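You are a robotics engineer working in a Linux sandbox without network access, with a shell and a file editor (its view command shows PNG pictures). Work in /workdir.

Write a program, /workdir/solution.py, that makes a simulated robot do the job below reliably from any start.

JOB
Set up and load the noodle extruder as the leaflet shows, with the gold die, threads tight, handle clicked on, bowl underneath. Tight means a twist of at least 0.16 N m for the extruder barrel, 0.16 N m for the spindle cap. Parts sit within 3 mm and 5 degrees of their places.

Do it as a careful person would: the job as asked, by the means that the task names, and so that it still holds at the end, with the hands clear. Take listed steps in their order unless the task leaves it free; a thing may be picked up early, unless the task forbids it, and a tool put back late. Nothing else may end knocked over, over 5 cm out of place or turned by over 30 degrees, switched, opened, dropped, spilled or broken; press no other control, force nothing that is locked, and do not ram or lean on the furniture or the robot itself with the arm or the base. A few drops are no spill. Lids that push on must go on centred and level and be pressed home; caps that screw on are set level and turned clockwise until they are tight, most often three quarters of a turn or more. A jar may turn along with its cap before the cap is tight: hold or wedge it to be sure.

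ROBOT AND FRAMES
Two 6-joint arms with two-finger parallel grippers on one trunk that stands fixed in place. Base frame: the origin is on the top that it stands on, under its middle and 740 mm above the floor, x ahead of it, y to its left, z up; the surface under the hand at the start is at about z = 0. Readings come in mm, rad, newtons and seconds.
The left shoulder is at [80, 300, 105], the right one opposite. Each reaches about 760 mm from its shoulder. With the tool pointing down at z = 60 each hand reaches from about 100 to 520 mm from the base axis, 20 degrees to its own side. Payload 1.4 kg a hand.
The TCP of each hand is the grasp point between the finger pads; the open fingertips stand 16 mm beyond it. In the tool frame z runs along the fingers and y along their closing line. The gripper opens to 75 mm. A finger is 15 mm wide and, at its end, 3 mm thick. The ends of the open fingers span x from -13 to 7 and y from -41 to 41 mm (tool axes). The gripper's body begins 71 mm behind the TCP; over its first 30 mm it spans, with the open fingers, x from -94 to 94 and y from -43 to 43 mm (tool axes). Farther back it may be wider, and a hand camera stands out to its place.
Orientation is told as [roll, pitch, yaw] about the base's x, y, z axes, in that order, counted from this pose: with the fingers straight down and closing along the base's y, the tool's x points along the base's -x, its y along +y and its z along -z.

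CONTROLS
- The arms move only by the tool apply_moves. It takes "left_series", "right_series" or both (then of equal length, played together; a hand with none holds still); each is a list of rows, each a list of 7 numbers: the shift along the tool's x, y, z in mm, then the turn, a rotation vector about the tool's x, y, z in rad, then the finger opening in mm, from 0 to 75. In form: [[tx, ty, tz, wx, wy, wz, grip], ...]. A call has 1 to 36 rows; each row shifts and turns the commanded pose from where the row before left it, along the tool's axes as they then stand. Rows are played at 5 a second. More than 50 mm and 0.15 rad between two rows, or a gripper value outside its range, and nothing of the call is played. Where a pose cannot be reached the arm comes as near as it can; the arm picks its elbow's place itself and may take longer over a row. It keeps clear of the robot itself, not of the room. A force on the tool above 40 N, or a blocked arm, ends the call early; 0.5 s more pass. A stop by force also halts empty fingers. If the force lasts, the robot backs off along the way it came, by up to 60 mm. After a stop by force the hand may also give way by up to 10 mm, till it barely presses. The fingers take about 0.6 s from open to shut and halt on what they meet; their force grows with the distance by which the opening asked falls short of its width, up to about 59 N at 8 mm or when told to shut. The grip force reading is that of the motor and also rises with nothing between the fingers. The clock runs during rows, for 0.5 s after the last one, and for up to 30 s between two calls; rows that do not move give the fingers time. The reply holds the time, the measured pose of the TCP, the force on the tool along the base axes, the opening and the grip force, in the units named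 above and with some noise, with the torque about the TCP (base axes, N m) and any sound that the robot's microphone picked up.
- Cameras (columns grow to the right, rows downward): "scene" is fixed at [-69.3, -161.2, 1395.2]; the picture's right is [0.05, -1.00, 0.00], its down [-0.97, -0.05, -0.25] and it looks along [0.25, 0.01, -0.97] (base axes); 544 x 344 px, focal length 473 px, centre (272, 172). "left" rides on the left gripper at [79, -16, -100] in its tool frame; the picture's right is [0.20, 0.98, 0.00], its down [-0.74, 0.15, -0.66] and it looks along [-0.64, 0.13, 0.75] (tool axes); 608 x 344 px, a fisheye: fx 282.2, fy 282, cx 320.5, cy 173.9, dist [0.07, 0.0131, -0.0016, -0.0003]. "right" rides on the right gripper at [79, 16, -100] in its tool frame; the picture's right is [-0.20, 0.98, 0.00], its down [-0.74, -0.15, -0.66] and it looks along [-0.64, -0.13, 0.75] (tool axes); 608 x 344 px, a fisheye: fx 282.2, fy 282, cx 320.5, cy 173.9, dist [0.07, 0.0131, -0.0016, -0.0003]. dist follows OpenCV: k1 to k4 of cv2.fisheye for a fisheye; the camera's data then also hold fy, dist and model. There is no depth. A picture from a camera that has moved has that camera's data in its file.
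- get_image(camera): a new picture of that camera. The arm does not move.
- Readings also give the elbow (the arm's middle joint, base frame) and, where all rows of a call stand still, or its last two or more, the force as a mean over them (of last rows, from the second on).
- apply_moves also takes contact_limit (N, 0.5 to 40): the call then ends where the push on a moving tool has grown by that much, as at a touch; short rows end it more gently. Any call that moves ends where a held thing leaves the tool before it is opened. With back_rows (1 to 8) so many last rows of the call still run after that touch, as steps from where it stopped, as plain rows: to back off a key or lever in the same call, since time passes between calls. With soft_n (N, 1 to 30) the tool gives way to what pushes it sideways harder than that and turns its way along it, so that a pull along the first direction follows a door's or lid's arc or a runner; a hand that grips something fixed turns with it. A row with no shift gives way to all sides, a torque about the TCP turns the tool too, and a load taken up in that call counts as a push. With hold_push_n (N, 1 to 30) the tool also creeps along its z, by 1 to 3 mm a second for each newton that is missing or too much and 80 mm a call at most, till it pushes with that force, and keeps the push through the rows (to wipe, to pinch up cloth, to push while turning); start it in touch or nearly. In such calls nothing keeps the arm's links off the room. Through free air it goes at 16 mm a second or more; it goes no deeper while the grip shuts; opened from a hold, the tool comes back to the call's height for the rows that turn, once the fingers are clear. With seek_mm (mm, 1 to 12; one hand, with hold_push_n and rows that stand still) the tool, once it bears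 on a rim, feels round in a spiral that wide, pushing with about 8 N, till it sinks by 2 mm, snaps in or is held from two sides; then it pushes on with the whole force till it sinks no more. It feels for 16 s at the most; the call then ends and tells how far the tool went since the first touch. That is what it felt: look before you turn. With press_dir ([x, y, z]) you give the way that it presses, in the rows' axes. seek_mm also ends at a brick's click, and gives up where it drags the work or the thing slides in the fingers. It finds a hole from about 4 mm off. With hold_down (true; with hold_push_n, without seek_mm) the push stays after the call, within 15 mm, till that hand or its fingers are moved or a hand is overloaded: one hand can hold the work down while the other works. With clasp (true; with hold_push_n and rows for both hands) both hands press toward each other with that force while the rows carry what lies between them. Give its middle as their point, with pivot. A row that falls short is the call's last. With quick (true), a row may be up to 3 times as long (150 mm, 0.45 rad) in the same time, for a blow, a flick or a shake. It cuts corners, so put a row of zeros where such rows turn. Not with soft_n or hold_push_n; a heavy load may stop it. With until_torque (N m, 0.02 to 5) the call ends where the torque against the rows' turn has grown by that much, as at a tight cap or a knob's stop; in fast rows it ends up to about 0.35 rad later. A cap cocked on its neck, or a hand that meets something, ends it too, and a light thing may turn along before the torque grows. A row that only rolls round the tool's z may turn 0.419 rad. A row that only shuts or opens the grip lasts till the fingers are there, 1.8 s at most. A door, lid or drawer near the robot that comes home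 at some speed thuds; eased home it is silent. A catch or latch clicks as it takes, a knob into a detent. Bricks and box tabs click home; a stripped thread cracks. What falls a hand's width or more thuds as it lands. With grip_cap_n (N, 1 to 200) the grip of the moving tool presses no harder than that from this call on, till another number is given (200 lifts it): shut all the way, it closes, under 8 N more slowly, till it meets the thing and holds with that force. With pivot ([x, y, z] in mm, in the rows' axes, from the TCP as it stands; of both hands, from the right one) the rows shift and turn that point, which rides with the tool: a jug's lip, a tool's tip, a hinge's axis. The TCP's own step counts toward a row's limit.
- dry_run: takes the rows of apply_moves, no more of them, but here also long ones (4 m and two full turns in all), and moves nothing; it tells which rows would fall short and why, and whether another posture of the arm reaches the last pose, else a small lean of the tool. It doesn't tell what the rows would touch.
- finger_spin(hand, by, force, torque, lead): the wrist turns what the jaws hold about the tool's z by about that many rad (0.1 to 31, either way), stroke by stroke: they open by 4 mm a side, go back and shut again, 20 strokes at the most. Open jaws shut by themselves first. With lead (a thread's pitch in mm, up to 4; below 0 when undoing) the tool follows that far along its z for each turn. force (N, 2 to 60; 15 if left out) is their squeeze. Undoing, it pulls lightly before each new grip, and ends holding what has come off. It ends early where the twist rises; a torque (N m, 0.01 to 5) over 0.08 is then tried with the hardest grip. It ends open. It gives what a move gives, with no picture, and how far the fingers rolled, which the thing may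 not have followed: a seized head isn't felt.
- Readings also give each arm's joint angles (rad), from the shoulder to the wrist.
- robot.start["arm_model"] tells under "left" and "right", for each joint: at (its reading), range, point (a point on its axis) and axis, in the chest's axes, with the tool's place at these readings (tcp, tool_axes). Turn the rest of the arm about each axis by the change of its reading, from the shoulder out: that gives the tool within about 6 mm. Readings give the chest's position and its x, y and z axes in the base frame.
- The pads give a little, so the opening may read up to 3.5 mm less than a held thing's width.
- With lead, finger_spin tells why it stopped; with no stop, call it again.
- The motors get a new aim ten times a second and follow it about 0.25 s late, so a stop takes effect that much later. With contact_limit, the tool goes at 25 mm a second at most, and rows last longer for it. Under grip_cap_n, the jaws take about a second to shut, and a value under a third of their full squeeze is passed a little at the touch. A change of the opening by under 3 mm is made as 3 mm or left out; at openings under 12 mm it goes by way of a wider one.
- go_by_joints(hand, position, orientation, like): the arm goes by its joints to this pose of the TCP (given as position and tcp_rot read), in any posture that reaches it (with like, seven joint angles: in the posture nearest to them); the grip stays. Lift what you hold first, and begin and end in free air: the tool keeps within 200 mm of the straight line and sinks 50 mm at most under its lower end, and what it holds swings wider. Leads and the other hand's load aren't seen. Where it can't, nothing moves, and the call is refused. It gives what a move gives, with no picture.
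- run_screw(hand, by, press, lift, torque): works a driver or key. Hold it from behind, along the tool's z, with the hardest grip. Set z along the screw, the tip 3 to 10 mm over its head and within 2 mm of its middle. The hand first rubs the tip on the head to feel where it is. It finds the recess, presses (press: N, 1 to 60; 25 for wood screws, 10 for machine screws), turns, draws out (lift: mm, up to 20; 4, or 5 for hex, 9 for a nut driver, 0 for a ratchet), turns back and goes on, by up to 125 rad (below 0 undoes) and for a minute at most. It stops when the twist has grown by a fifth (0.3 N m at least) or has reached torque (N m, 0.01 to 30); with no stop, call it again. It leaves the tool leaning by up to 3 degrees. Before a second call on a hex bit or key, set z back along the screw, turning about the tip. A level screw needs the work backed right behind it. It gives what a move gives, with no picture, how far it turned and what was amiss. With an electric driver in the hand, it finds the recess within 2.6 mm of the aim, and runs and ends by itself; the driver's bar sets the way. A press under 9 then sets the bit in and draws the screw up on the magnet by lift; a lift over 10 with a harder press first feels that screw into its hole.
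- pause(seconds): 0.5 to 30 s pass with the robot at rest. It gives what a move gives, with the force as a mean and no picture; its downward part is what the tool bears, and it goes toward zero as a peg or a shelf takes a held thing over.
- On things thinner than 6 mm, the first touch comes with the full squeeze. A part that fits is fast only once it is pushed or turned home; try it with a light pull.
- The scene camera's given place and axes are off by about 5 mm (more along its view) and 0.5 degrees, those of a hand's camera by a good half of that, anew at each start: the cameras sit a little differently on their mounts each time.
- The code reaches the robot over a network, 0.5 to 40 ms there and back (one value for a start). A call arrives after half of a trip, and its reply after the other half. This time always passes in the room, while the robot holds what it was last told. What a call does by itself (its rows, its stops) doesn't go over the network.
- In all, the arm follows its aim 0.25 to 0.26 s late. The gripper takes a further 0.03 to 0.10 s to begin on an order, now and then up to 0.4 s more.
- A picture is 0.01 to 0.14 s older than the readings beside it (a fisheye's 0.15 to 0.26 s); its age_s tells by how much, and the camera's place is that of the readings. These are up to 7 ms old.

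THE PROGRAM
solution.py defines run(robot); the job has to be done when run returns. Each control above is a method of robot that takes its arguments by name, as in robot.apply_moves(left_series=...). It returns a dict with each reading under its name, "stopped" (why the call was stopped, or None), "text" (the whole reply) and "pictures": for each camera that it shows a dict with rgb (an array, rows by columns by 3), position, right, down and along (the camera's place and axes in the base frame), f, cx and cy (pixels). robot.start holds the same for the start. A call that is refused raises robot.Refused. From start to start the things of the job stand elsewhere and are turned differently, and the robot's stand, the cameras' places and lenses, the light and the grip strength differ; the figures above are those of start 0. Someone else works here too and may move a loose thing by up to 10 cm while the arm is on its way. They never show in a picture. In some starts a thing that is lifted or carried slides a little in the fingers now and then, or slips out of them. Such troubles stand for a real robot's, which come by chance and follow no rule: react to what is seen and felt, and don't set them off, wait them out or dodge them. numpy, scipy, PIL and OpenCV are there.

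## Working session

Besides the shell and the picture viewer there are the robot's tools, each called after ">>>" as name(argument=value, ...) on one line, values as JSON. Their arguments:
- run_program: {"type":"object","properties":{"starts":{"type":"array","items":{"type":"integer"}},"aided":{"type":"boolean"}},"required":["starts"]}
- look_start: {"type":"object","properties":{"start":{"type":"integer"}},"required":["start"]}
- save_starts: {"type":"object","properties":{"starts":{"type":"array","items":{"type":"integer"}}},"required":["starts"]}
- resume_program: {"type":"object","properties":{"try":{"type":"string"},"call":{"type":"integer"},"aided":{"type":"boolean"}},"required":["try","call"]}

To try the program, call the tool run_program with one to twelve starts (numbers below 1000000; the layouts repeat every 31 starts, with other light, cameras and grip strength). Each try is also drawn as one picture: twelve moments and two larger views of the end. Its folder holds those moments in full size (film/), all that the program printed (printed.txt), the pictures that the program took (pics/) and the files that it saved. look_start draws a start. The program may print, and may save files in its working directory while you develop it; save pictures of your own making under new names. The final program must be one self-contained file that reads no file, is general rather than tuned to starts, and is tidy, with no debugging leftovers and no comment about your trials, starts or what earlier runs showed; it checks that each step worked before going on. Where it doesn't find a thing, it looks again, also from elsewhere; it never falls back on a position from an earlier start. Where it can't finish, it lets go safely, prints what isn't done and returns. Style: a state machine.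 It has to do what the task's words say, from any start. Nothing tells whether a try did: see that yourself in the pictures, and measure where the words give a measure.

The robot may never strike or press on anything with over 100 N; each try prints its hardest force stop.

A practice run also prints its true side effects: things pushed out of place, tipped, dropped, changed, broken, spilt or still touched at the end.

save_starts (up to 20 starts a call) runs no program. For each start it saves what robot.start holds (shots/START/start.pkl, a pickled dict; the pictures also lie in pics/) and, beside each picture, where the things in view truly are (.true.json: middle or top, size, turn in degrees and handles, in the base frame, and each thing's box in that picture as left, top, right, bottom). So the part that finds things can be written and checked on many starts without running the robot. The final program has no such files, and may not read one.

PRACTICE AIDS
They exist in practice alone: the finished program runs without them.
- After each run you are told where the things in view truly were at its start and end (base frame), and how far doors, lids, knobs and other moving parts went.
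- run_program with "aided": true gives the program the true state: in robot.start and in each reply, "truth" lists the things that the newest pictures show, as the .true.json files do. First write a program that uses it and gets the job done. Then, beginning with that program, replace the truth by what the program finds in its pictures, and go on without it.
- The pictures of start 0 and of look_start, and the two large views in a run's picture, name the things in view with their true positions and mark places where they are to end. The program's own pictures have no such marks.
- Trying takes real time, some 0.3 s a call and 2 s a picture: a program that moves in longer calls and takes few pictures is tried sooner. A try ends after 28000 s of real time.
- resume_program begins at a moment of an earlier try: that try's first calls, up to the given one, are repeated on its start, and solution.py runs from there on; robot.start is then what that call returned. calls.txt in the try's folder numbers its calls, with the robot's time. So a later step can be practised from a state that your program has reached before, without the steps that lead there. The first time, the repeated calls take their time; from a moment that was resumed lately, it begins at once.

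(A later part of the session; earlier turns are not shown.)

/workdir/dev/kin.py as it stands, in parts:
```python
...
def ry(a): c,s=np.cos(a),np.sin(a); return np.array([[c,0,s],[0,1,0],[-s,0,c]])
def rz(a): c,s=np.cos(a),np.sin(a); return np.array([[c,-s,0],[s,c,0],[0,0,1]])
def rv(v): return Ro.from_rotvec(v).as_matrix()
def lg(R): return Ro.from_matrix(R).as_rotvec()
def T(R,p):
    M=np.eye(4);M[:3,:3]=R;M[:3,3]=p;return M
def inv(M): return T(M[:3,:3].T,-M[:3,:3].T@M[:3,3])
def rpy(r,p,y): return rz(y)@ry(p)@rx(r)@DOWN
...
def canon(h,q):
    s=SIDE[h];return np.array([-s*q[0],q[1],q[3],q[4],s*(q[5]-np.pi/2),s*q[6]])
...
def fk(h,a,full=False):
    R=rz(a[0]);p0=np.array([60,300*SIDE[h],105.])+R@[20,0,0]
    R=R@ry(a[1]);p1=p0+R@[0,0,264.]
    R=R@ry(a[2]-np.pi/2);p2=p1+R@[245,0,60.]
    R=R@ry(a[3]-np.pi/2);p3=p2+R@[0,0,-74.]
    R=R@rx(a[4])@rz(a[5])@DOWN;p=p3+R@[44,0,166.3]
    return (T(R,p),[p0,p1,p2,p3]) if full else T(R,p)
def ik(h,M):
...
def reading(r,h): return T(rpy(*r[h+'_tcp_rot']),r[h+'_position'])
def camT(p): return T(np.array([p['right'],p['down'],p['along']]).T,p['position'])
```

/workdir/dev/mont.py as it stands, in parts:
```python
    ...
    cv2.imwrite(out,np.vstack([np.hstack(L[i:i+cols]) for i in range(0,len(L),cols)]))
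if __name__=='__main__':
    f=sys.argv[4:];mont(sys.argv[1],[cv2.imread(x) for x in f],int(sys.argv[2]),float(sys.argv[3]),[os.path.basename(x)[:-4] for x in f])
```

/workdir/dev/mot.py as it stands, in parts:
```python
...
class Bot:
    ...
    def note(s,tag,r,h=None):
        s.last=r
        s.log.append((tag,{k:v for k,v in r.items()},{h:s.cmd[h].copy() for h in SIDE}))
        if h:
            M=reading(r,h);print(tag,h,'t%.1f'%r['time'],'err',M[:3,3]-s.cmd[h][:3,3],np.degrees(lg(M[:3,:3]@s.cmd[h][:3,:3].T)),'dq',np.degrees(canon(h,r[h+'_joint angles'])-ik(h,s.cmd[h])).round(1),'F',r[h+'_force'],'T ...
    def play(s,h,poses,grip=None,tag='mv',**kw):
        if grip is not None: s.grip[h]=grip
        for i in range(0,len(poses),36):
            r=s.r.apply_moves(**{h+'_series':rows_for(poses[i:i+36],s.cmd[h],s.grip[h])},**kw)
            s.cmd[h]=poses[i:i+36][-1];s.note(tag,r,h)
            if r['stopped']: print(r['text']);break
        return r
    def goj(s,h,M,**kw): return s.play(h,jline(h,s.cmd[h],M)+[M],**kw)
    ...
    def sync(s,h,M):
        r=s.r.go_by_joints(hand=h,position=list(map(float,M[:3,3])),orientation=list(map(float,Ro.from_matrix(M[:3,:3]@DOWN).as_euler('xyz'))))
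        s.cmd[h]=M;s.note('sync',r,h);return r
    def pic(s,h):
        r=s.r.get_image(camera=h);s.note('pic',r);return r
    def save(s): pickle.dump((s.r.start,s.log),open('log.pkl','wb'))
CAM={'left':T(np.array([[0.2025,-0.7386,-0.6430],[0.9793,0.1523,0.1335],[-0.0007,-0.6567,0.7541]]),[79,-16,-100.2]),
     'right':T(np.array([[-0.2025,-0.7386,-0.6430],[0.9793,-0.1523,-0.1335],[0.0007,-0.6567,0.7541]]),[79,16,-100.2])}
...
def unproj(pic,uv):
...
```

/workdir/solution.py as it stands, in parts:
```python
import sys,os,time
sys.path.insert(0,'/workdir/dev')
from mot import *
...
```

View /workdir/view/a.png

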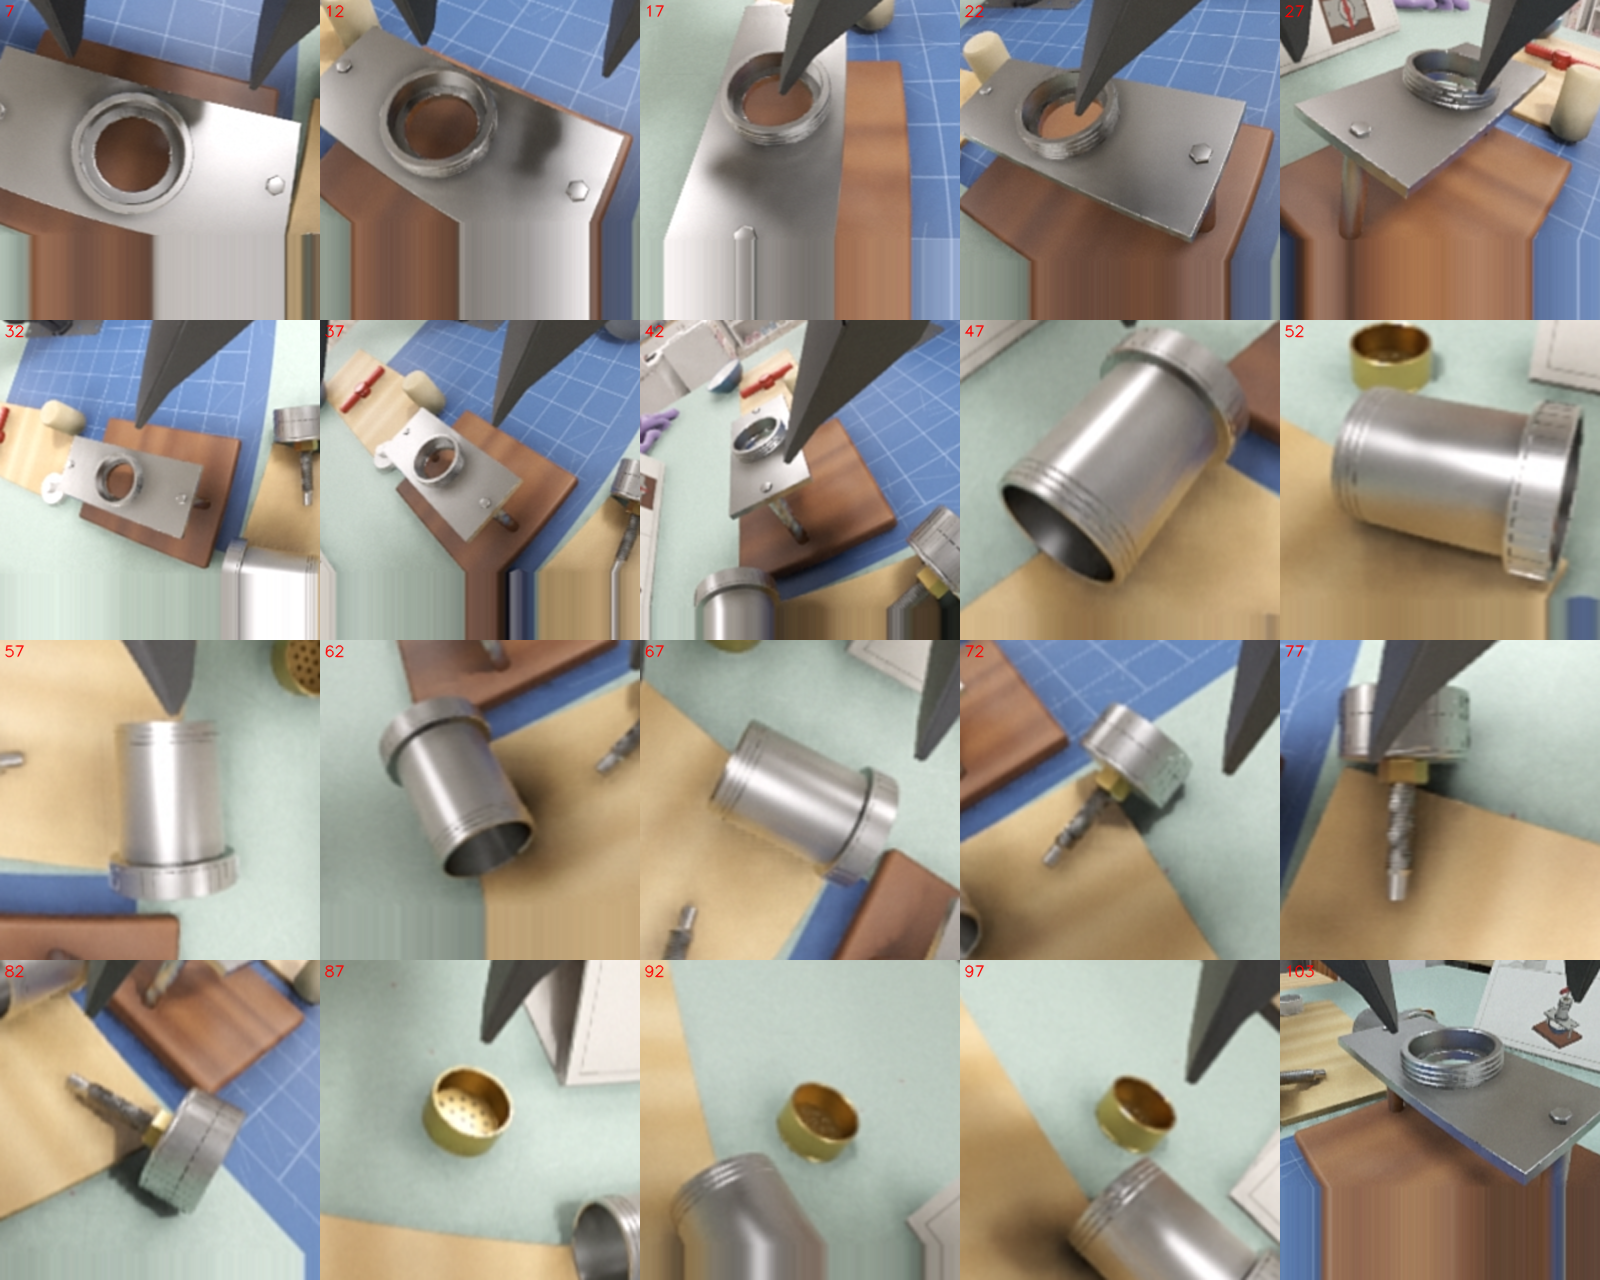

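View /workdir/view/b.png

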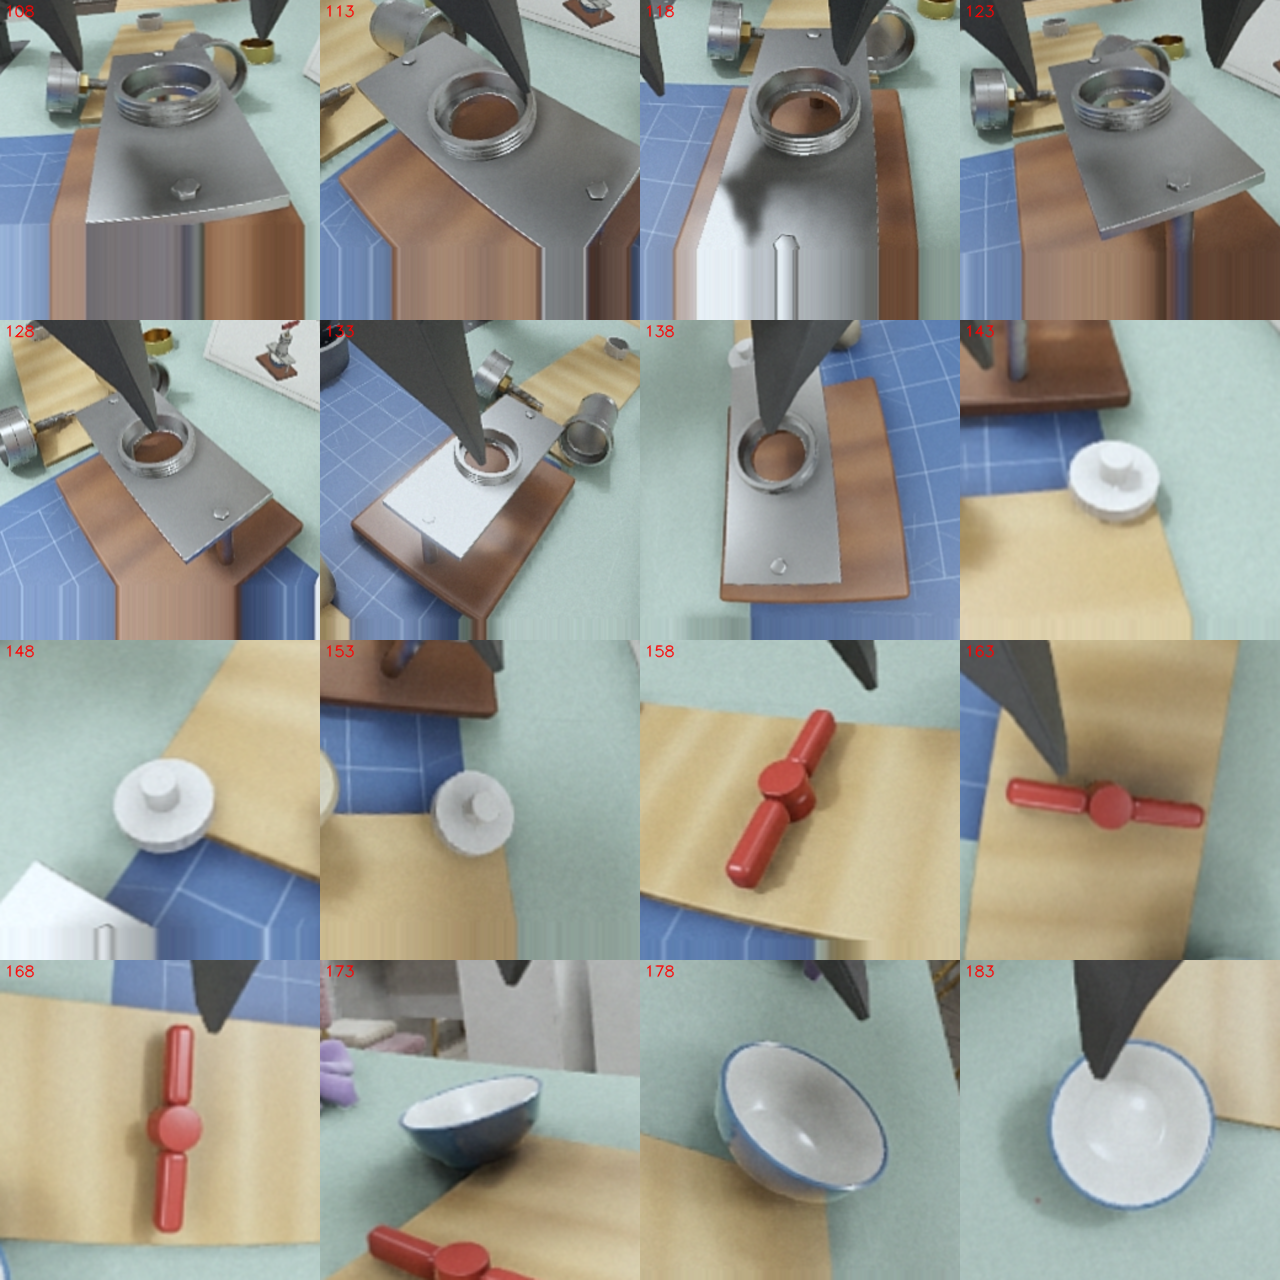

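```bash
cd /workdir; cat > dev/sfm.py <<'EOF'
import sys;sys.path.insert(0,'/workdir/dev')
from mot import *
import cv2,itertools,scipy.sparse as sp, scipy.sparse.linalg as spl
def load(runs):
    V=[]
    for run in runs:
        st,log=pickle.load(open(f'/workdir/runs/{run}/log.pkl','rb'));last=st
        for i,(tag,r,c) in enumerate(log):
            if tag=='pic':
                h=list(r['pictures'])[0]
                if h=='scene': continue
                p=r['pictures'][h]
                V.append(dict(id=f'{run[:3]}_{i}',h=h,p=p,C0=camT(p),a=canon(h,last[h+'_joint angles']),M=reading(last,h),cmd=c[h],prev=prev))
            else:
                prev=last;last=r
    return V
def gmask(h):
    m=np.full((344,608),255,np.uint8)
    poly={'left':[(252,112),(255,125),(240,283),(335,283),(345,272),(378,272),(392,140),(406,140),(500,255),(505,344),(140,344),(128,235)],
          'right':[(243,146),(258,148),(272,283),(330,283),(335,292),(410,290),(392,122),(406,120),(522,240),(505,344),(145,344),(155,270)]}[h]
    cv2.fillPoly(m,[np.array(poly)],0);return cv2.erode(m,np.ones((13,13),np.uint8))
def skew(v):
    S=np.zeros(v.shape[:-1]+(3,3));S[...,0,1]=-v[...,2];S[...,0,2]=v[...,1];S[...,1,0]=v[...,2];S[...,1,2]=-v[...,0];S[...,2,0]=-v[...,1];S[...,2,1]=v[...,0];return S
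def tracks(V):
    sift=cv2.SIFT_create(2500,contrastThreshold=0.012)
    for v in V:
        g=cv2.cvtColor(v['p']['rgb'],cv2.COLOR_RGB2GRAY)
        k,d=sift.detectAndCompute(g,gmask(v['h']));v['uv']=np.array([x.pt for x in k])-0.25;v['d']=np.sqrt(d/d.sum(1,keepdims=True));v['b']=unproj(v['p'],v['uv'])
    par={}
    def find(x):
        while par.setdefault(x,x)!=x: par[x]=par[par[x]];x=par[x]
        return x
    for i,j in itertools.combinations(range(len(V)),2):
        a,b=V[i],V[j];S=a['d']@b['d'].T
        ra=a['b']@a['C'][:3,:3].T;rb=b['b']@b['C'][:3,:3].T;t=b['C'][:3,3]-a['C'][:3,3];t/=np.linalg.norm(t)
        n=np.cross(t,ra);n/=np.linalg.norm(n,axis=1,keepdims=True)
        S=np.where((np.abs(n@rb.T)<TOL)&((ra@t)[:,None]>(rb@t)[None]-TOL),S,0)
        m=S.argmax(1);s1=S.max(1);s2=np.partition(S,-2,1)[:,-2]
        ok=np.nonzero((S.argmax(0)[m]==np.arange(len(m)))&((1-s1)<0.55*(1-s2))&(s1>0.88))[0]
        if TOL>0.02:
            if len(ok)<12: continue
            pa,pb=a['b'][ok],b['b'][m[ok]]
            E,inl=cv2.findEssentialMat(pa[:,:2]/pa[:,2:],pb[:,:2]/pb[:,2:],np.eye(3),cv2.USAC_MAGSAC,0.999,0.004)
            if inl is None or inl.sum()<12: continue
            ok=ok[inl.ravel()>0]
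        for k in ok: par[find((i,k))]=find((j,m[k]))
    G={}
    for x in list(par): G.setdefault(find(x),[]).append(x)
    return [g for g in G.values() if len({a for a,b in g})==len(g) and len(g)>=2]
def tri(V,g):
    A=np.zeros((3,3));B=np.zeros(3)
    for i,k in g:
        d=V[i]['C'][:3,:3]@V[i]['b'][k];P=np.eye(3)-np.outer(d,d);A+=P;B+=P@V[i]['C'][:3,3]
    return np.linalg.solve(A+1e-9*np.eye(3),B)
def ba(V,G,scales):
    X=np.array([tri(V,g) for g in G])
    ok=[all((x-V[i]['C'][:3,3])@(V[i]['C'][:3,:3]@V[i]['b'][k])>0.97*np.linalg.norm(x-V[i]['C'][:3,3])>60 for i,k in g) and np.linalg.norm(x)<5000 for x,g in zip(X,G)]
    G=[g for g,o in zip(G,ok) if o];X=X[np.array(ok)]
    ci=np.array([i for g in G for i,k in g]);pi=np.array([n for n,g in enumerate(G) for _ in g]);b=np.array([V[i]['b'][k] for g in G for i,k in g])
    e1=np.cross(b,[0,1,0]);e1/=np.linalg.norm(e1,axis=1,keepdims=True);E=np.stack([e1,np.cross(b,e1)],1)*282
    N=len(V)
    for sc in scales:
        R=np.array([v['C'][:3,:3] for v in V])[ci];t=np.array([v['C'][:3,3] for v in V])[ci]
        w=X[pi]-t;d=np.linalg.norm(w,axis=1);Ew=E@R.transpose(0,2,1);r=(Ew@(w/d[:,None])[...,None])[...,0]
        JX=Ew/d[:,None,None];JC=np.concatenate([-JX,JX@skew(w)],2);e=np.linalg.norm(r,axis=1);W=1/np.sqrt(1+(e/sc)**2)/max(0.5,sc/2)
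        rows=np.arange(2*len(ci)).reshape(-1,2,1)
        J=sp.coo_matrix((np.r_[(JC*W[:,None,None]).ravel(),(JX*W[:,None,None]).ravel()],(np.r_[np.repeat(rows,6,2).ravel(),np.repeat(rows,3,2).ravel()],np.r_[np.repeat((6*ci[:,None]+np.arange(6))[:,None],2,1).ravel(),np.repeat((6*N+3*pi[:,None]+np.arange(3))[:,None],2,1).ravel()])),shape=(2*len(ci),6*N+3*len(X))).tocsr()
        pw=np.tile([1/15.]*3+[1/0.08]*3,N)**2;pr=np.concatenate([np.r_[v['C'][:3,3]-v['C0'][:3,3],lg(v['C'][:3,:3]@v['C0'][:3,:3].T)] for v in V])
        H=J.T@J+sp.diags(np.r_[pw,np.full(3*len(X),1e-4)]);g=J.T@(r*W[:,None]).ravel();g[:6*N]+=pw*pr
        s=-spl.spsolve(H.tocsc(),g)
        for i,v in enumerate(V): v['C']=T(rv(s[6*i+3:6*i+6])@v['C'][:3,:3],v['C'][:3,3]+s[6*i:6*i+3])
        X+=s[6*N:].reshape(-1,3)
    print(len(X),len(ci),np.median(e),(e<1).mean())
    for i,v in enumerate(V): v['n']=int(((ci==i)&(e<1)&(np.bincount(pi)[pi]>2)).sum())
    good=np.bincount(pi,e>1.5)==0
    return X[good],np.bincount(pi)[good]
def solve(V):
    global TOL
    for v in V: v['C']=v['C0'].copy()
    TOL=0.14;G=tracks(V);ba(V,G,[20,20,10,10,5,5,3,3,2,2,1,1,1,1])
    TOL=0.019;G=tracks(V);ba(V,G,[4,3,2,2,1,1,1,1])
    TOL=0.007;G=tracks(V);return ba(V,G,[2,1,1,.7,.7,.7,.7,.7])
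if __name__=='__main__':
    V=load(sys.argv[2:]);X,n=solve(V)
    for v in V:
        Tm=v['C']@inv(CAM[v['h']])
        print(v['id'],v['h'][0],v['n'],np.degrees(v['a']).round(),'dp',(Tm[:3,3]-v['M'][:3,3]).round(1),'dR(tool)',np.degrees(lg(v['M'][:3,:3].T@Tm[:3,:3])).round(1),'dq',np.degrees(ik(v['h'],Tm)-v['a']).round(1))
    pickle.dump((V,X,n),open(sys.argv[1],'wb'))
EOF
time python3 dev/sfm.py dev/sfm0.pkl 004_start0 005_start0
```

```text
2969 10063 0.27814197032073806 0.863559574679519
3087 9305 0.34777093823966954 0.8068780225685116
3265 10405 0.27321966294728217 0.8702546852474772
004_6 l 149 [-4.  5. 88. 70.  1.  3.] dp [   0.6 -166.4   -0.6] dR(tool) [ 0.6  1.3 -1.1] dq [-26.3  13.  -16.    5.9   6.1  26.6]
004_8 l 225 [-28.  20.  59.  73.   5.  10.] dp [-19.1 -86.5 -21.6] dR(tool) [-0.3  1.4 -0.5] dq [-11.9   9.7  -9.7   2.9   5.3  11.5]
004_10 l 281 [-38.  25.  59.  63.  11.  17.] dp [-21.4 -42.1  -2.6] dR(tool) [-0.8  1.7  0.3] dq [ -6.3   6.4 -10.1   6.8   3.5   5.7]
004_12 l 163 [-38.  25.  73.  54.  10.  18.] dp [-18.8 -39.   31.6] dR(tool) [-0.9  1.8 -0.1] dq [ -5.7   7.8 -20.   15.2   2.6   5.7]
004_14 l 169 [-3.  6. 82. 69.  2.  3.] dp [  -8.3 -166.4  -10.7] dR(tool) [ 0.4  1.2 -0.9] dq [-27.   11.1 -11.4   4.2   9.1  26.3]
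004_16 r 182 [25. 20. 58. 73. -4. -7.] dp [-22.9  68.4 -17.1] dR(tool) [ 1.  -1.7  1.4] dq [ 11.1   0.8   3.6  -4.5  -6.8 -11.1]
004_18 r 129 [25. 16. 78. 58. -4. -7.] dp [-23.8  70.3  17.9] dR(tool) [ 0.9 -1.7  1.2] dq [ 11.3   3.4  -8.3   4.6  -6.6 -11. ]
004_20 r 119 [25. 16. 91. 51. -3. -8.] dp [-12.9  69.6  44.8] dR(tool) [ 1.  -1.5  1.4] dq [ 10.5   5.5 -17.2  11.6  -5.5 -11.1]
005_7 l 16 [ -72.   24.   77.   80.   15. -107.] dp [-18.3   8.9  -4.9] dR(tool) [ 3.1 -0.2 -0.7] dq [-2.6  0.1  1.4  2.5  0.5  4.2]
005_12 l 39 [ -60.   19.   78.   80.   -5. -104.] dp [-37.7 -26.    6.6] dR(tool) [ 1.7 -0.6 -0.9] dq [-7.   3.7 -6.6  4.2  0.1  7.9]
005_17 l 156 [-59.  26.  70.  67.  14. -28.] dp [  6.7 -46.6   9.6] dR(tool) [0.9 1.8 0.1] dq [ -2.3  18.1 -31.8  16.4   0.8   2.8]
005_22 l 68 [-51.   8.  96.  47. -15. -96.] dp [-58.3 -43.7  12.8] dR(tool) [ 1.7  0.4 -1. ] dq [-12.1   2.1  -5.9   3.4   6.4  11.3]
005_27 l 127 [-46.   1. 107.  39.  -8. -10.] dp [ 30.6 -77.   40.5] dR(tool) [-0.3  1.7 -0.5] dq [ -4.6  19.2 -32.7  14.6   3.    4.2]
005_32 l 114 [ -58.  -23.   98.   60.    4. -107.] dp [  -9.1 -101.6  -91.7] dR(tool) [ 1.5 -0.2  0. ] dq [-13.   14.2  10.7 -21.8   9.1   9.6]
005_37 l 193 [-50. -18.  97.  63.  -1. -89.] dp [ -15.  -120.1  -58.8] dR(tool) [ 1.4  0.4 -0.3] dq [-16.6  18.1  -1.9 -13.8  10.1  13.8]
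005_42 l 205 [-50. -32. 124.  42.   6. -58.] dp [  19.5 -148.3   -0.9] dR(tool) [1.2 1.2 0.4] dq [-14.9  31.8 -23.8  -4.   10.6  10.9]
005_47 l 73 [-34.   1. 103.  60. -15. -35.] dp [  12.3 -133.3   28.6] dR(tool) [ 0.6  0.9 -1.1] dq [-15.1  23.2 -34.9   9.5   4.4  15.6]
005_52 l 130 [-42.   3. 100.  60.  23.  52.] dp [ 34.2 -46.7  33.1] dR(tool) [-1.6  1.1 -0. ] dq [ -1.9  15.7 -26.9  14.1   0.6   2.8]
005_57 l 97 [  1. -20. 125.  39. -34.  84.] dp [  -0.8 -107.2  -32.5] dR(tool) [-0.5  0.1 -1.2] dq [-25.6   4.2   6.2 -19.8  16.6  22.8]
005_62 l 224 [-31. -19. 106.  71.  -6. -89.] dp [ -15.3 -175.4  -23.8] dR(tool) [ 1.1 -0.2 -1.1] dq [-28.9  25.3 -17.1  -7.6  10.6  27.9]
005_67 l 185 [ -9.   9.  88.  81. -25.  24.] dp [  16.2 -118.6  -23. ] dR(tool) [ 0.5  0.5 -1.3] dq [-18.    8.9  -5.3 -11.6   1.1  21. ]
005_72 l 168 [ -22.  -34.  118.   77.  -12. -107.] dp [   4.9 -201.1  -10.4] dR(tool) [ 0.8 -0.7 -1.1] dq [-40.2  31.  -17.9 -16.2  13.9  38.7]
005_77 l 67 [ -56.  -32.  127.   55.    4. -111.] dp [  -3.8 -118.   -19.7] dR(tool) [ 1.8 -0.6  0.1] dq [-14.8  25.5 -13.4  -8.5   7.1  13.2]
005_82 l 119 [  2.  -8. 105.  80. -21. -46.] dp [  42.3 -218.3   11.2] dR(tool) [ 1.2 -0.6 -1.2] dq [-38.2  20.7 -23.4 -10.4   5.1  40.9]
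005_87 l 128 [  4.   8.  86.  74. -10. -12.] dp [   2.1 -194.4   -0.5] dR(tool) [ 1.2  0.6 -1.2] dq [-31.4   9.6 -11.4  -1.5   5.9  31.9]
005_92 l 162 [-40. -16. 108.  60.  29.  86.] dp [ 26.1 -44.9  -4.1] dR(tool) [-1.9 -0.1  0.6] dq [ -3.6  12.6 -10.4   1.8   1.8   4.1]
005_97 l 156 [-32. -34. 129.  54.  15.  72.] dp [ 63.3 -79.5  19.4] dR(tool) [-1.5  0.4 -0. ] dq [ -7.5  24.6 -20.6  -0.3   3.7   7.4]
005_103 r 105 [ 45. -12. 118.  38.   1.  14.] dp [40.6 78.6 47.1] dR(tool) [ 1.2 -1.1  1. ] dq [  4.9  17.8 -27.    7.9  -3.8  -4.9]
005_108 r 108 [ 34.   0. 106.  53.  30.  56.] dp [-10.4  91.7  44.8] dR(tool) [1.  0.8 0.5] dq [ 14.   10.3 -20.8   3.9  -7.3 -14.9]
005_113 r 81 [41. 15. 83. 71. -8.  4.] dp [21.7 64.7 16.4] dR(tool) [ 1.8 -1.5  1.3] dq [  5.4  14.7 -24.3   8.9  -2.8  -6.5]
005_118 r 59 [44. 18. 80. 81. 19. 69.] dp [-22.4  68.7  19.9] dR(tool) [1.6 1.6 0.9] dq [ 10.4   8.8 -17.    4.2  -2.6 -11.9]
005_123 r 121 [ 37.  -1. 106.  53.  22.  42.] dp [ 8.7 91.9 40.4] dR(tool) [1.6 0.3 0.8] dq [ 11.5  14.1 -24.4   5.9  -6.2 -12.1]
005_128 r 92 [36.  9. 81. 78.  4. 23.] dp [18.8 94.8 -7.7] dR(tool) [ 2.2 -0.7  1. ] dq [ 10.2  17.3 -21.    2.2  -4.  -11. ]
005_133 r 97 [37.  7. 79. 76.  7. 91.] dp [-59.4  94.1 -25. ] dR(tool) [1.1 1.3 0.9] dq [ 19.5   3.9   1.8  -7.7  -7.8 -19.3]
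005_138 r 122 [  48.   -1.   99.   57.  -12. -114.] dp [ 14.7 -42.2 -15.4] dR(tool) [-1.8 -0.7  1.4] dq [-7.2 -6.   9.8 -6.6  2.   5.6]
005_143 r 121 [ 12.  -8. 103.  73.  15.  78.] dp [ -7.1 179.3   8.4] dR(tool) [1.5 0.8 0.7] dq [ 33.4  15.8 -17.   -5.5 -10.8 -33.5]
005_148 r 148 [ 28.  -4. 103.  62. -11. -64.] dp [20.9 33.5 14.4] dR(tool) [-0.9 -2.1  1.6] dq [ 4.5  6.5 -9.3  2.  -3.1 -5.5]
005_153 r 158 [ 51.  -9. 102.  70. -33.  42.] dp [ 29.9 122.1 -23.4] dR(tool) [ 2.4 -0.8  2. ] dq [  9.   25.2 -21.2  -0.4  -3.8 -11.2]
005_158 r 65 [-44.  -5. 102.  74.  17.  62.] dp [ 71.5 260.3  16.1] dR(tool) [1.8 0.2 1.8] dq [ 62.4   0.8  -3.7  -6.6 -18.8 -62.8]
005_163 r 98 [ 40. -13. 117.  83. -43.  65.] dp [ 26.1 158.  -34.6] dR(tool) [2.7 0.6 2.9] dq [ 18.4  33.9 -27.1   6.6   2.3 -25.1]
005_168 r 37 [ -58.  -18.  118.   74.   30. -107.] dp [ -9.3 231.3 -27.7] dR(tool) [-1.3 -0.   0.7] dq [ 93.1 -27.7  20.9 -16.9 -37.  269.1]
005_173 r 141 [ 26. -32. 123.  66. -38. -51.] dp [65.7 99.3 37.9] dR(tool) [-0.9 -2.3  2.7] dq [ 14.4  26.5 -26.3   9.   -6.2 -18.9]
005_178 r 104 [  1.  -4. 102.  70. -48.   9.] dp [ 37.9 183.5  -0.2] dR(tool) [ 0.8 -2.3  3.8] dq [ 31.4  29.  -33.8  37.7   0.7 -48.8]
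005_183 r 28 [ -49.   23.   59.   83.   20. -107.] dp [-69.2 274.4 -52.3] dR(tool) [-1.4  0.1  1.6] dq [ 47.5 -50.6  62.  -21.6 -18.5 -46.9]
real	6m58.374s
user	7m35.756s
sys	0m13.915s
```

```bash
cd /workdir; cat > dev/fiterr.py <<'EOF'
import sys;sys.path.insert(0,'/workdir/dev')
from mot import *
from scipy.optimize import least_squares
V,X,n=pickle.load(open(sys.argv[1],'rb'))
def grav(h,a):
    M,P=fk(h,a,True);R1=rz(a[0]);R4=R1@ry(a[1]+a[2]+a[3]-np.pi)
    ax=[np.array([0,0,1.]),R1[:,1],R1[:,1],R1[:,1],R4[:,0],-M[:3,2]];pt=[P[0],P[0],P[1],P[2],P[3],P[3]]
    ms=[(1,1.4,(P[0]+P[1])/2),(2,1.0,(P[1]+P[2])/2),(3,0.45,(P[2]+P[3])/2),(4,0.35,P[3]),(5,0.8,M[:3,3]+M[:3,:3]@[-30,0,-90])]
    return np.array([sum(m*np.cross(c-pt[j],[0,0,-9.81])@ax[j] for k,m,c in ms if k>=j)/1000 for j in range(6)])
for v in V: v['g']=grav(v['h'],v['a'])
def model(x,v,mode):
    o=7+(0 if v['h']=='left' else 24);p=x[o:o+24]
    dq=p[:6].copy()
    if mode>=1: dq=dq+p[12:18]*v['g']
    if mode>=2: dq=dq+p[18:24]*np.tanh(v['g']/0.1)
    return fk(v['h'],v['a']+dq)@CAM[v['h']]@T(rv(p[9:12]),p[6:9]*100)
def sim(x,C): return T(rv(x[:3])@C[:3,:3],np.exp(x[6])*rv(x[:3])@C[:3,3]+x[3:6]*100)
def res(x,mode):
    r=[]
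    for v in V:
        A=model(x,v,mode);B=sim(x,v['C']);w=min(1,v['n']/80)
        r+=[w*(B[:3,3]-A[:3,3]),w*lg(B[:3,:3]@A[:3,:3].T)*250]
    return np.concatenate(r+[x[7:]*10])
for mode in [0,1,2]:
    x=np.zeros(55);x[6]=0.7;s=least_squares(res,x,args=(mode,),loss='soft_l1');x=s.x;r=s.fun[:6*len(V)].reshape(-1,6)
    print('mode',mode,'rms',np.sqrt((r**2).mean(0)),'med',np.median(np.abs(r),0))
    for o in (7,31): print(' off',np.degrees(x[o:o+6]),'cam',x[o+6:o+9]*100,np.degrees(x[o+9:o+12]),'flex',np.degrees(x[o+12:o+18]),'play',np.degrees(x[o+18:o+24]))
for v,rr in zip(V,r):
    v['C']=sim(x,v['C']);o=7+(0 if v['h']=='left' else 24);p=x[o:o+24];Tm=v['C']@inv(CAM[v['h']]@T(rv(p[9:12]),p[6:9]*100))
    if len(sys.argv)>3: print(v['id'],v['h'][0],v['n'],'g',v['g'][1:].round(1),'dp',(Tm[:3,3]-v['M'][:3,3]).round(1),'dq',np.degrees(ik(v['h'],Tm)-v['a']).round(1),'res',rr.round(1))
X=np.exp(x[6])*X@rv(x[:3]).T+x[3:6]*100
t=X[(n>2)&(abs(X[:,2])<20)&(X[:,0]<500)&(X[:,0]>0)&(abs(X[:,1])<600)]
print(len(t),np.histogram(t[:,2],np.arange(-12,16)))
pickle.dump((V,X,n),open(sys.argv[2],'wb'))
EOF
time python3 dev/fiterr.py dev/sfm0.pkl dev/sfm0b.pkl v
```

```text
mode 0 rms [2.611 2.07  1.869 0.941 0.745 0.865] med [0.516 0.58  0.328 0.545 0.394 0.642]
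 off [ 1.766  0.143  0.495  1.988 -0.953  0.214] cam [-1.502  3.677 -5.493] [-0.19  -0.541  0.695] flex [ 0.  0.  0. -0.  0. -0.] play [ 0.  0. -0.  0. -0. -0.]
 off [ 1.511  0.788 -1.47   0.011 -1.027 -1.97 ] cam [ 1.359 -1.256 -6.202] [-0.075 -0.478  0.474] flex [0. 0. 0. 0. 0. 0.] play [0. 0. 0. 0. 0. 0.]
mode 1 rms [2.58  2.009 1.807 0.615 0.666 0.834] med [0.488 0.588 0.347 0.379 0.311 0.581]
 off [ 1.768 -0.138  0.434  1.922 -0.975  0.226] cam [-1.415  2.913 -5.075] [-0.205 -0.509  0.645] flex [-0.     0.051  0.032  0.294  0.863  2.159] play [-0. -0.  0.  0. -0.  0.]
 off [ 1.45   0.358 -3.335 -0.121 -0.882 -1.941] cam [ 1.382 -1.758 -5.914] [-0.101 -0.417  0.457] flex [-0.     0.076  0.376  0.132  0.619 -0.689] play [0. 0. 0. 0. 0. 0.]
mode 2 rms [2.58  2.002 1.784 0.609 0.676 0.82 ] med [0.457 0.554 0.358 0.409 0.342 0.532]
 off [ 1.77  -0.064  0.161  1.95  -0.925  0.23 ] cam [-1.419  2.847 -4.997] [-0.233 -0.524  0.633] flex [-0.     0.054  0.043  0.194 -0.291  0.544] play [ 0.    -0.065  0.161  0.116  0.257  0.19 ]
 off [ 1.443  0.178 -1.662 -0.121 -0.848 -1.941] cam [ 1.385 -1.794 -5.813] [-0.13  -0.413  0.459] flex [-0.     0.076  0.375  0.141  0.125  1.309] play [ 0.     0.178 -1.662  0.002  0.168 -0.264]
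004_6 l 149 g [ 6.3  5.5  0.4 -0.  -0. ] dp [-9.8  8.5 -4.4] dq [ 2.1  0.2  0.5  2.1 -1.   0.1] res [ 0.2  1.3  0.1 -0.1 -0.4  0.7]
004_8 l 225 g [ 8.3  5.4  0.7 -0.  -0. ] dp [-4.8 12.8 -7.6] dq [ 1.8  0.   0.9  2.  -1.   0.4] res [-0.7 -0.2  0.1 -0.6 -0.3  0.7]
004_10 l 281 g [ 9.3  5.7  0.8 -0.1 -0. ] dp [ -1.4  14.3 -10.7] dq [ 1.7  0.3  0.8  2.1 -1.   0. ] res [-0.2  0.1 -0.5  0.5 -0.3 -0.9]
004_12 l 163 g [ 9.5  5.8  0.6 -0.1  0. ] dp [-2.4 16.4 -9. ] dq [ 1.8  0.5  0.4  2.5 -1.1  0.1] res [-0.   0.7  0.4  0.7  0.6 -0.3]
004_14 l 169 g [ 6.3  5.5  0.5 -0.   0. ] dp [-10.1   8.3  -5.7] dq [ 1.8  0.1  0.7  2.  -0.9  0.3] res [-0.2  0.2 -0.2  0.1 -0.4  0.5]
004_16 r 182 g [8.3 5.4 0.7 0.  0. ] dp [ 0.8 10.1 -0.1] dq [ 1.3  1.1 -1.3  0.1 -1.  -2. ] res [ 0.2 -0.6 -0.3 -0.7  0.7 -1.2]
004_18 r 129 g [8.2 5.8 0.7 0.  0. ] dp [ 0.5 12.4 -0. ] dq [ 1.7  1.  -1.2 -0.1 -0.9 -2. ] res [-0.5  1.1  0.1  0.1 -0.4  0.5]
004_20 r 119 g [ 8.   5.7  0.5  0.  -0. ] dp [1.6 9.9 0.6] dq [ 1.4  1.2 -1.6  0.3 -0.9 -2.1] res [ 0.7  0.2  0.7 -0.4  0.6 -0.9]
005_7 l 16 g [ 8.7  5.2 -0.  -0.3 -0. ] dp [-4.2  7.7 -6.1] dq [-0.3  2.2 -1.6  3.5 -0.3  2.8] res [-2.1 -1.7  0.1  0.8 -0.7  0.3]
005_12 l 39 g [ 8.1  5.3  0.1 -0.   0. ] dp [ 0.5 15.3 -6.3] dq [ 1.7  0.1  1.2  1.8 -0.9  0.4] res [-0.5  0.5 -0.5  0.4 -0.1  0.1]
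005_17 l 156 g [ 9.2  5.5  0.4 -0.2  0. ] dp [ 1.1 15.  -8.1] dq [ 1.7  0.3  0.8  2.  -1.1  0.2] res [-0.3 -0.1 -0.7  0.5 -0.1 -0.8]
005_22 l 68 g [7.2 6.  0.8 0.  0.1] dp [ -0.6  15.8 -10.4] dq [ 1.5 -0.1  1.   2.3 -0.5  0.6] res [-2.   0.6  0.4  0.8 -0.2  0.4]
005_27 l 127 g [ 6.1  6.   0.8  0.1 -0. ] dp [-1.3 14.2 -8.3] dq [ 1.9  0.3  0.5  2.3 -0.8  0.1] res [ 0.5  0.3  0.1  0.4  0.1 -0.3]
005_32 l 114 g [ 2.3  5.7  1.2 -0.1  0.1] dp [  1.1  11.4 -14.3] dq [ 2.  -0.7  1.8  1.5 -1.4  0.3] res [-0.   1.3 -3.7 -1.1  0.2 -0.3]
005_37 l 193 g [ 3.   5.7  1.  -0.1  0.1] dp [ -2.   11.7 -11.5] dq [ 1.6 -0.4  1.4  1.7 -0.8  0.6] res [-1.   0.5 -1.8 -0.4 -0.8  0.6]
005_42 l 205 g [ 1.7  6.2  1.1 -0.1  0.1] dp [ -1.7  10.7 -10.8] dq [ 1.9  0.1  0.5  2.2 -1.1  0.1] res [ 1.  -0.2  0.2  0.6 -0.3 -0.5]
005_47 l 73 g [ 5.7  5.6  0.4  0.1 -0. ] dp [-5.2 11.4 -4.4] dq [ 1.7  0.3  0.4  2.3 -0.7  0.3] res [-0.  -0.4  0.3  0.3  0.4  0. ]
005_52 l 130 g [ 6.1  5.6  0.4 -0.1 -0. ] dp [-4.6 13.4 -6.5] dq [ 1.8  0.1  0.8  2.  -1.   0.3] res [-0.2  0.3 -0.6  0.2 -0.2  0.2]
005_57 l 97 g [ 3.1  6.   0.8  0.3 -0.1] dp [-4.9  6.7 -4.7] dq [ 1.7 -0.1  0.3  2.4 -0.7  0.2] res [-0.1 -0.3  1.7  0.2 -0.8  0.2]
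005_62 l 224 g [ 2.8  5.6  0.6 -0.   0. ] dp [-6.7  9.5 -7.4] dq [ 1.6 -0.   0.7  1.9 -0.8  0.8] res [-0.5 -0.3 -0.2 -0.1 -0.5  1.4]
005_67 l 185 g [ 6.4  5.1 -0.1  0.3 -0. ] dp [-4.7  7.9 -0.4] dq [ 1.9  0.1  0.5  1.9 -0.7  0.3] res [ 0.1  0.4  0.4  0.3 -0.2  1.2]
005_72 l 168 g [0.6 5.5 0.6 0.  0. ] dp [-7.4  6.2 -5.9] dq [ 1.5  0.2  0.4  2.  -0.9  0.6] res [ 1.  -1.   0.  -0.4  0.2  0.1]
005_77 l 67 g [ 1.4  6.   0.8 -0.1  0.1] dp [-1.5 10.3 -9.4] dq [ 1.8  0.4  0.2  2.3 -1.2 -0. ] res [ 1.  -1.4  0.5  0.7  0.2 -1. ]
005_82 l 119 g [ 4.   5.2  0.   0.1 -0. ] dp [-7.7  4.3 -0.8] dq [ 1.9  0.6  0.1  2.1 -0.8  0. ] res [ 1.8  0.6  0.5 -0.3  0.4 -0.1]
005_87 l 128 g [ 6.5  5.3  0.2  0.1 -0. ] dp [-10.4   5.9  -2.9] dq [ 1.7  0.2  0.6  2.  -0.9  0.3] res [ 0.1 -0.7  0.1 -0.6 -0.6  0.1]
005_92 l 162 g [ 3.4  5.8  0.7 -0.2 -0. ] dp [-4.4 10.  -8.4] dq [ 1.6  0.2  0.5  2.2 -1.1  0.1] res [-0.2 -0.7 -0.1  0.1 -0.  -0.6]
005_97 l 156 g [ 1.2  5.9  0.8 -0.  -0. ] dp [-6.5  8.7 -7.5] dq [ 1.9  0.1  0.5  2.1 -1.2  0.1] res [ 0.6 -0.2  0.1 -0.3  0.4  0. ]
005_103 r 105 g [ 4.3  6.   0.8  0.  -0. ] dp [-2.2  8.2  3.2] dq [ 1.3  0.4 -0.8 -0.1 -0.5 -1.9] res [-0.4 -0.6 -0.3  1.1  0.2  0.4]
005_108 r 108 g [ 5.7  5.7  0.5 -0.2 -0. ] dp [-1.8  6.6  1.4] dq [ 1.4  0.9 -1.3  0.3 -0.8 -1.7] res [-0.  -0.3 -0.1  0.   0.9  1. ]
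005_113 r 81 g [ 7.6  5.4  0.2  0.1 -0. ] dp [-1.  10.5  0.6] dq [ 1.5  0.8 -1.2 -0.2 -0.8 -2. ] res [-0.5  0.2 -0.1  0.  -0.4  0.1]
005_118 r 59 g [ 7.8  5.2 -0.  -0.1  0. ] dp [-1.8  7.9  0.2] dq [ 1.5  0.9 -1.3 -0.1 -0.9 -1.8] res [-0.1  0.3 -0.1  0.2  0.1  0.9]
005_123 r 121 g [ 5.6  5.7  0.5 -0.1  0. ] dp [-1.1  6.9  1.6] dq [ 1.3  0.6 -1.  -0.1 -0.9 -1.9] res [-0.2 -0.5 -0.2  0.5 -0.1 -0.1]
005_128 r 92 g [ 6.6  5.3  0.2  0.  -0. ] dp [-0.1  9.6  1.1] dq [ 1.6  1.  -1.3 -0.  -1.  -2. ] res [-0.3  0.7 -0.2 -0.8  0.2  0.6]
005_133 r 97 g [ 6.6  5.5  0.5  0.  -0. ] dp [-0.2  9.1  1.8] dq [ 1.5  1.1 -1.6  0.1 -0.7 -1.8] res [0.9 1.2 0.  0.2 0.2 0.8]
005_138 r 122 g [5.7 5.9 0.7 0.  0.1] dp [-1.2  7.9  2.9] dq [ 1.3  0.6 -1.  -0.1 -0.6 -1.8] res [-0.2 -1.2  1.   0.8 -0.   0.5]
005_143 r 121 g [ 4.2  5.5  0.3 -0.  -0. ] dp [3.9 5.2 2.3] dq [ 1.4  1.  -1.4 -0.1 -0.8 -1.6] res [ 1.6  0.1 -0.9 -0.   0.7  1.1]
005_148 r 148 g [5.  5.7 0.5 0.  0. ] dp [3.6 7.4 2. ] dq [ 1.2  0.9 -1.1 -0.2 -0.8 -1.8] res [ 1.  -0.7 -1.  -0.4  0.1 -0.2]
005_153 r 158 g [ 4.1  5.5  0.3  0.4 -0.1] dp [-0.5  9.9  3.4] dq [ 1.5  0.6 -1.2 -0.3 -0.6 -1.8] res [ 0.   0.2 -0.5  0.9 -0.4  0.5]
005_158 r 65 g [ 4.6  5.4  0.2 -0.1 -0. ] dp [-3.5 -1.1  8.2] dq [ 0.4 -0.2 -1.8  1.6 -1.9 -1.6] res [-7.2  0.7  5.8 -1.9  3.2 -3.1]
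005_163 r 98 g [ 3.1  5.  -0.2  0.5 -0. ] dp [3.2 8.7 5.1] dq [ 1.7  0.6 -1.5 -0.1 -0.6 -1.9] res [-0.   0.7  0.2  0.   0.1  1. ]
005_168 r 37 g [ 2.8  5.4  0.2 -0.4 -0. ] dp [ 2.3 -4.   5.6] dq [ 0.8  0.7 -2.3  0.9 -1.4 -1.2] res [-0.8 -0.8  1.5 -0.8  0.4 -0.2]
005_173 r 141 g [ 1.   5.6  0.5  0.3 -0. ] dp [5.  5.8 5.3] dq [ 1.2  0.7 -1.2 -0.2 -0.6 -1.9] res [ 1.1 -0.1 -0.4 -0.2  0.5 -0.7]
005_178 r 104 g [ 4.7  5.4  0.2  0.4 -0.1] dp [2.5 4.2 4.5] dq [ 0.9 -0.6 -0.6 -0.2 -0.3 -1.5] res [-5.2 -2.   1.3  1.2 -1.7 -1.2]Traceback (most recent call last):
  File "/workdir/dev/fiterr.py", line 30, in <module>
    if len(sys.argv)>3: print(v['id'],v['h'][0],v['n'],'g',v['g'][1:].round(1),'dp',(Tm[:3,3]-v['M'][:3,3]).round(1),'dq',np.degrees(ik(v['h'],Tm)-v['a']).round(1),'res',rr.round(1))
                                                                                                                                     ~~~~~~~~~~~~~^~~~~~~
TypeError: unsupported operand type(s) for -: 'NoneType' and 'float'

real	0m31.021s
user	0m42.826s
sys	0m0.091s
```

```bash
cd /workdir; python3 dev/fiterr.py dev/sfm0.pkl dev/sfm0b.pkl | tail -4; cat > solution.py <<'EOF'
import sys,os,time
sys.path.insert(0,'/workdir/dev')
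from mot import *
def run(robot):
    sys.stdout=open('out.txt','w')
    b=Bot(robot);rng=np.random.default_rng(0)
    b.sync('left',T(rpy(0,-0.3,0),[380,280,170]))
    b.sync('right',T(rpy(0,-0.3,0),[380,-280,170]))
    # the right camera looks at the left gripper
    b.goj('right',T(rpy(0,-0.55,1.45),[330,-90,200]))
    for yaw,g in [(0,75),(-0.8,75),(-1.57,75),(-2.2,75),(0.8,75),(1.2,75),(-1.57,0),(0,0)]:
        b.goj('left',T(rpy(0,0,yaw),[330,170,120]),grip=g);b.play('left',[b.cmd['left']]);b.pic('right');b.pic('left')
    for g in [10,20,30,40,50,60,75]:
        b.play('left',[b.cmd['left']]*3,grip=g);b.pic('left')
    b.goj('right',T(rpy(0,-0.3,0),[380,-280,170]))
    # friction of each joint
    M0=T(rpy(0,-0.4,-0.3),[360,200,160]);b.goj('left',M0);a0=ik('left',M0)
    for d in [0,.5,1,1.5,2,2.2,2.4,2.6,2.8,3,2.8,2.6,2.4,2.2,2,1.8,1.6,1.4,1.2,1,.5,0,-.5,-1,-1.1,-1.2,-1.3,-1.4]:
        b.play('left',[fk('left',a0+np.radians(d))],tag='fr %.1f'%d)
    b.save();sys.stdout.flush()
EOF
```

```text
mode 2 rms [2.58  2.002 1.784 0.609 0.676 0.82 ] med [0.457 0.554 0.358 0.409 0.342 0.532]
 off [ 1.77  -0.064  0.161  1.95  -0.925  0.23 ] cam [-1.419  2.847 -4.997] [-0.233 -0.524  0.633] flex [-0.     0.054  0.043  0.194 -0.291  0.544] play [ 0.    -0.065  0.161  0.116  0.257  0.19 ]
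 off [ 1.443  0.178 -1.662 -0.121 -0.848 -1.941] cam [ 1.385 -1.794 -5.813] [-0.13  -0.413  0.459] flex [-0.     0.076  0.375  0.141  0.125  1.309] play [ 0.     0.178 -1.662  0.002  0.168 -0.264]
85 (array([ 0,  1,  0,  0,  0,  0,  0,  1,  1,  2,  0,  6,  4,  4,  3,  3, 11,  5,  6,  7,  7,  3,  4,  3,  0,  0,  2]), array([-12, -11, -10,  -9,  -8,  -7,  -6,  -5,  -4,  -3,  -2,  -1,   0,   1,   2,   3,   4,   5,   6,   7,   8,   9,  10,  11,  12,  13,  14,  15]))
```

>>> run_program(starts=[0])

```text
start 0: the program ran to its end; ended at 67 s after 79 calls; force stops 0; side effects: none; picture: runs/006_start0/film.png
truly, at the start (base frame, mm): noodle extruder stand middle [300.0, -34.0, 47.0], turned -91.0 degrees; round hole die middle [439.0, 204.0, 11.0], turned -8.0 degrees; buckwheat dough roll middle [247.0, -182.0, 39.0], turned -46.0 degrees; extruder piston middle [346.0, -182.0, 20.0], turned -38.0 degrees; blue noodle bowl middle [382.0, -480.0, 23.0], turned 95.0 degrees; extruder barrel middle [355.0, 121.0, 36.0], turned 123.0 degrees; spindle cap middle [241.0, 127.0, 24.0], turned 49.0 degrees; spindle handle middle [300.0, -351.0, 19.0], turned -90.0 degrees; extruder parts board middle [309.0, 247.0, 4.0], turned -95.0 degrees; slotted die middle [311.0, 376.0, 19.0], turned -95.0 degrees; dough board middle [300.0, -345.0, 4.0], turned -90.0 degrees; noodle extruder leaflet middle [593.0, -61.0, 133.0], turned -82.0 degrees; purple towel middle [641.0, -490.0, 23.0], its own corners [[645.0, -409.0, 3.0], [530.0, -507.0, 9.0], [741.0, -549.0, 3.0], [609.0, -416.0, 48.0]], 27% lying open
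truly, at the end (base frame, mm): noodle extruder stand middle [300.0, -34.0, 47.0], turned -91.0 degrees; round hole die middle [439.0, 204.0, 11.0], turned -8.0 degrees; buckwheat dough roll middle [247.0, -182.0, 39.0], turned -46.0 degrees; extruder piston middle [346.0, -182.0, 20.0], turned -38.0 degrees; blue noodle bowl middle [382.0, -480.0, 23.0], turned 95.0 degrees; extruder barrel middle [355.0, 121.0, 36.0], turned 123.0 degrees; spindle cap middle [241.0, 127.0, 24.0], turned 49.0 degrees; spindle handle middle [300.0, -351.0, 19.0], turned -90.0 degrees; extruder parts board middle [309.0, 247.0, 4.0], turned -95.0 degrees; dough board middle [300.0, -345.0, 4.0], turned -90.0 degrees; slotted die middle [311.0, 376.0, 19.0], turned -95.0 degrees; noodle extruder leaflet middle [593.0, -61.0, 133.0], turned -82.0 degrees; purple towel middle [641.0, -490.0, 23.0], its own corners [[645.0, -409.0, 3.0], [530.0, -507.0, 9.0], [741.0, -549.0, 3.0], [609.0, -416.0, 48.0]], 27% lying open
```

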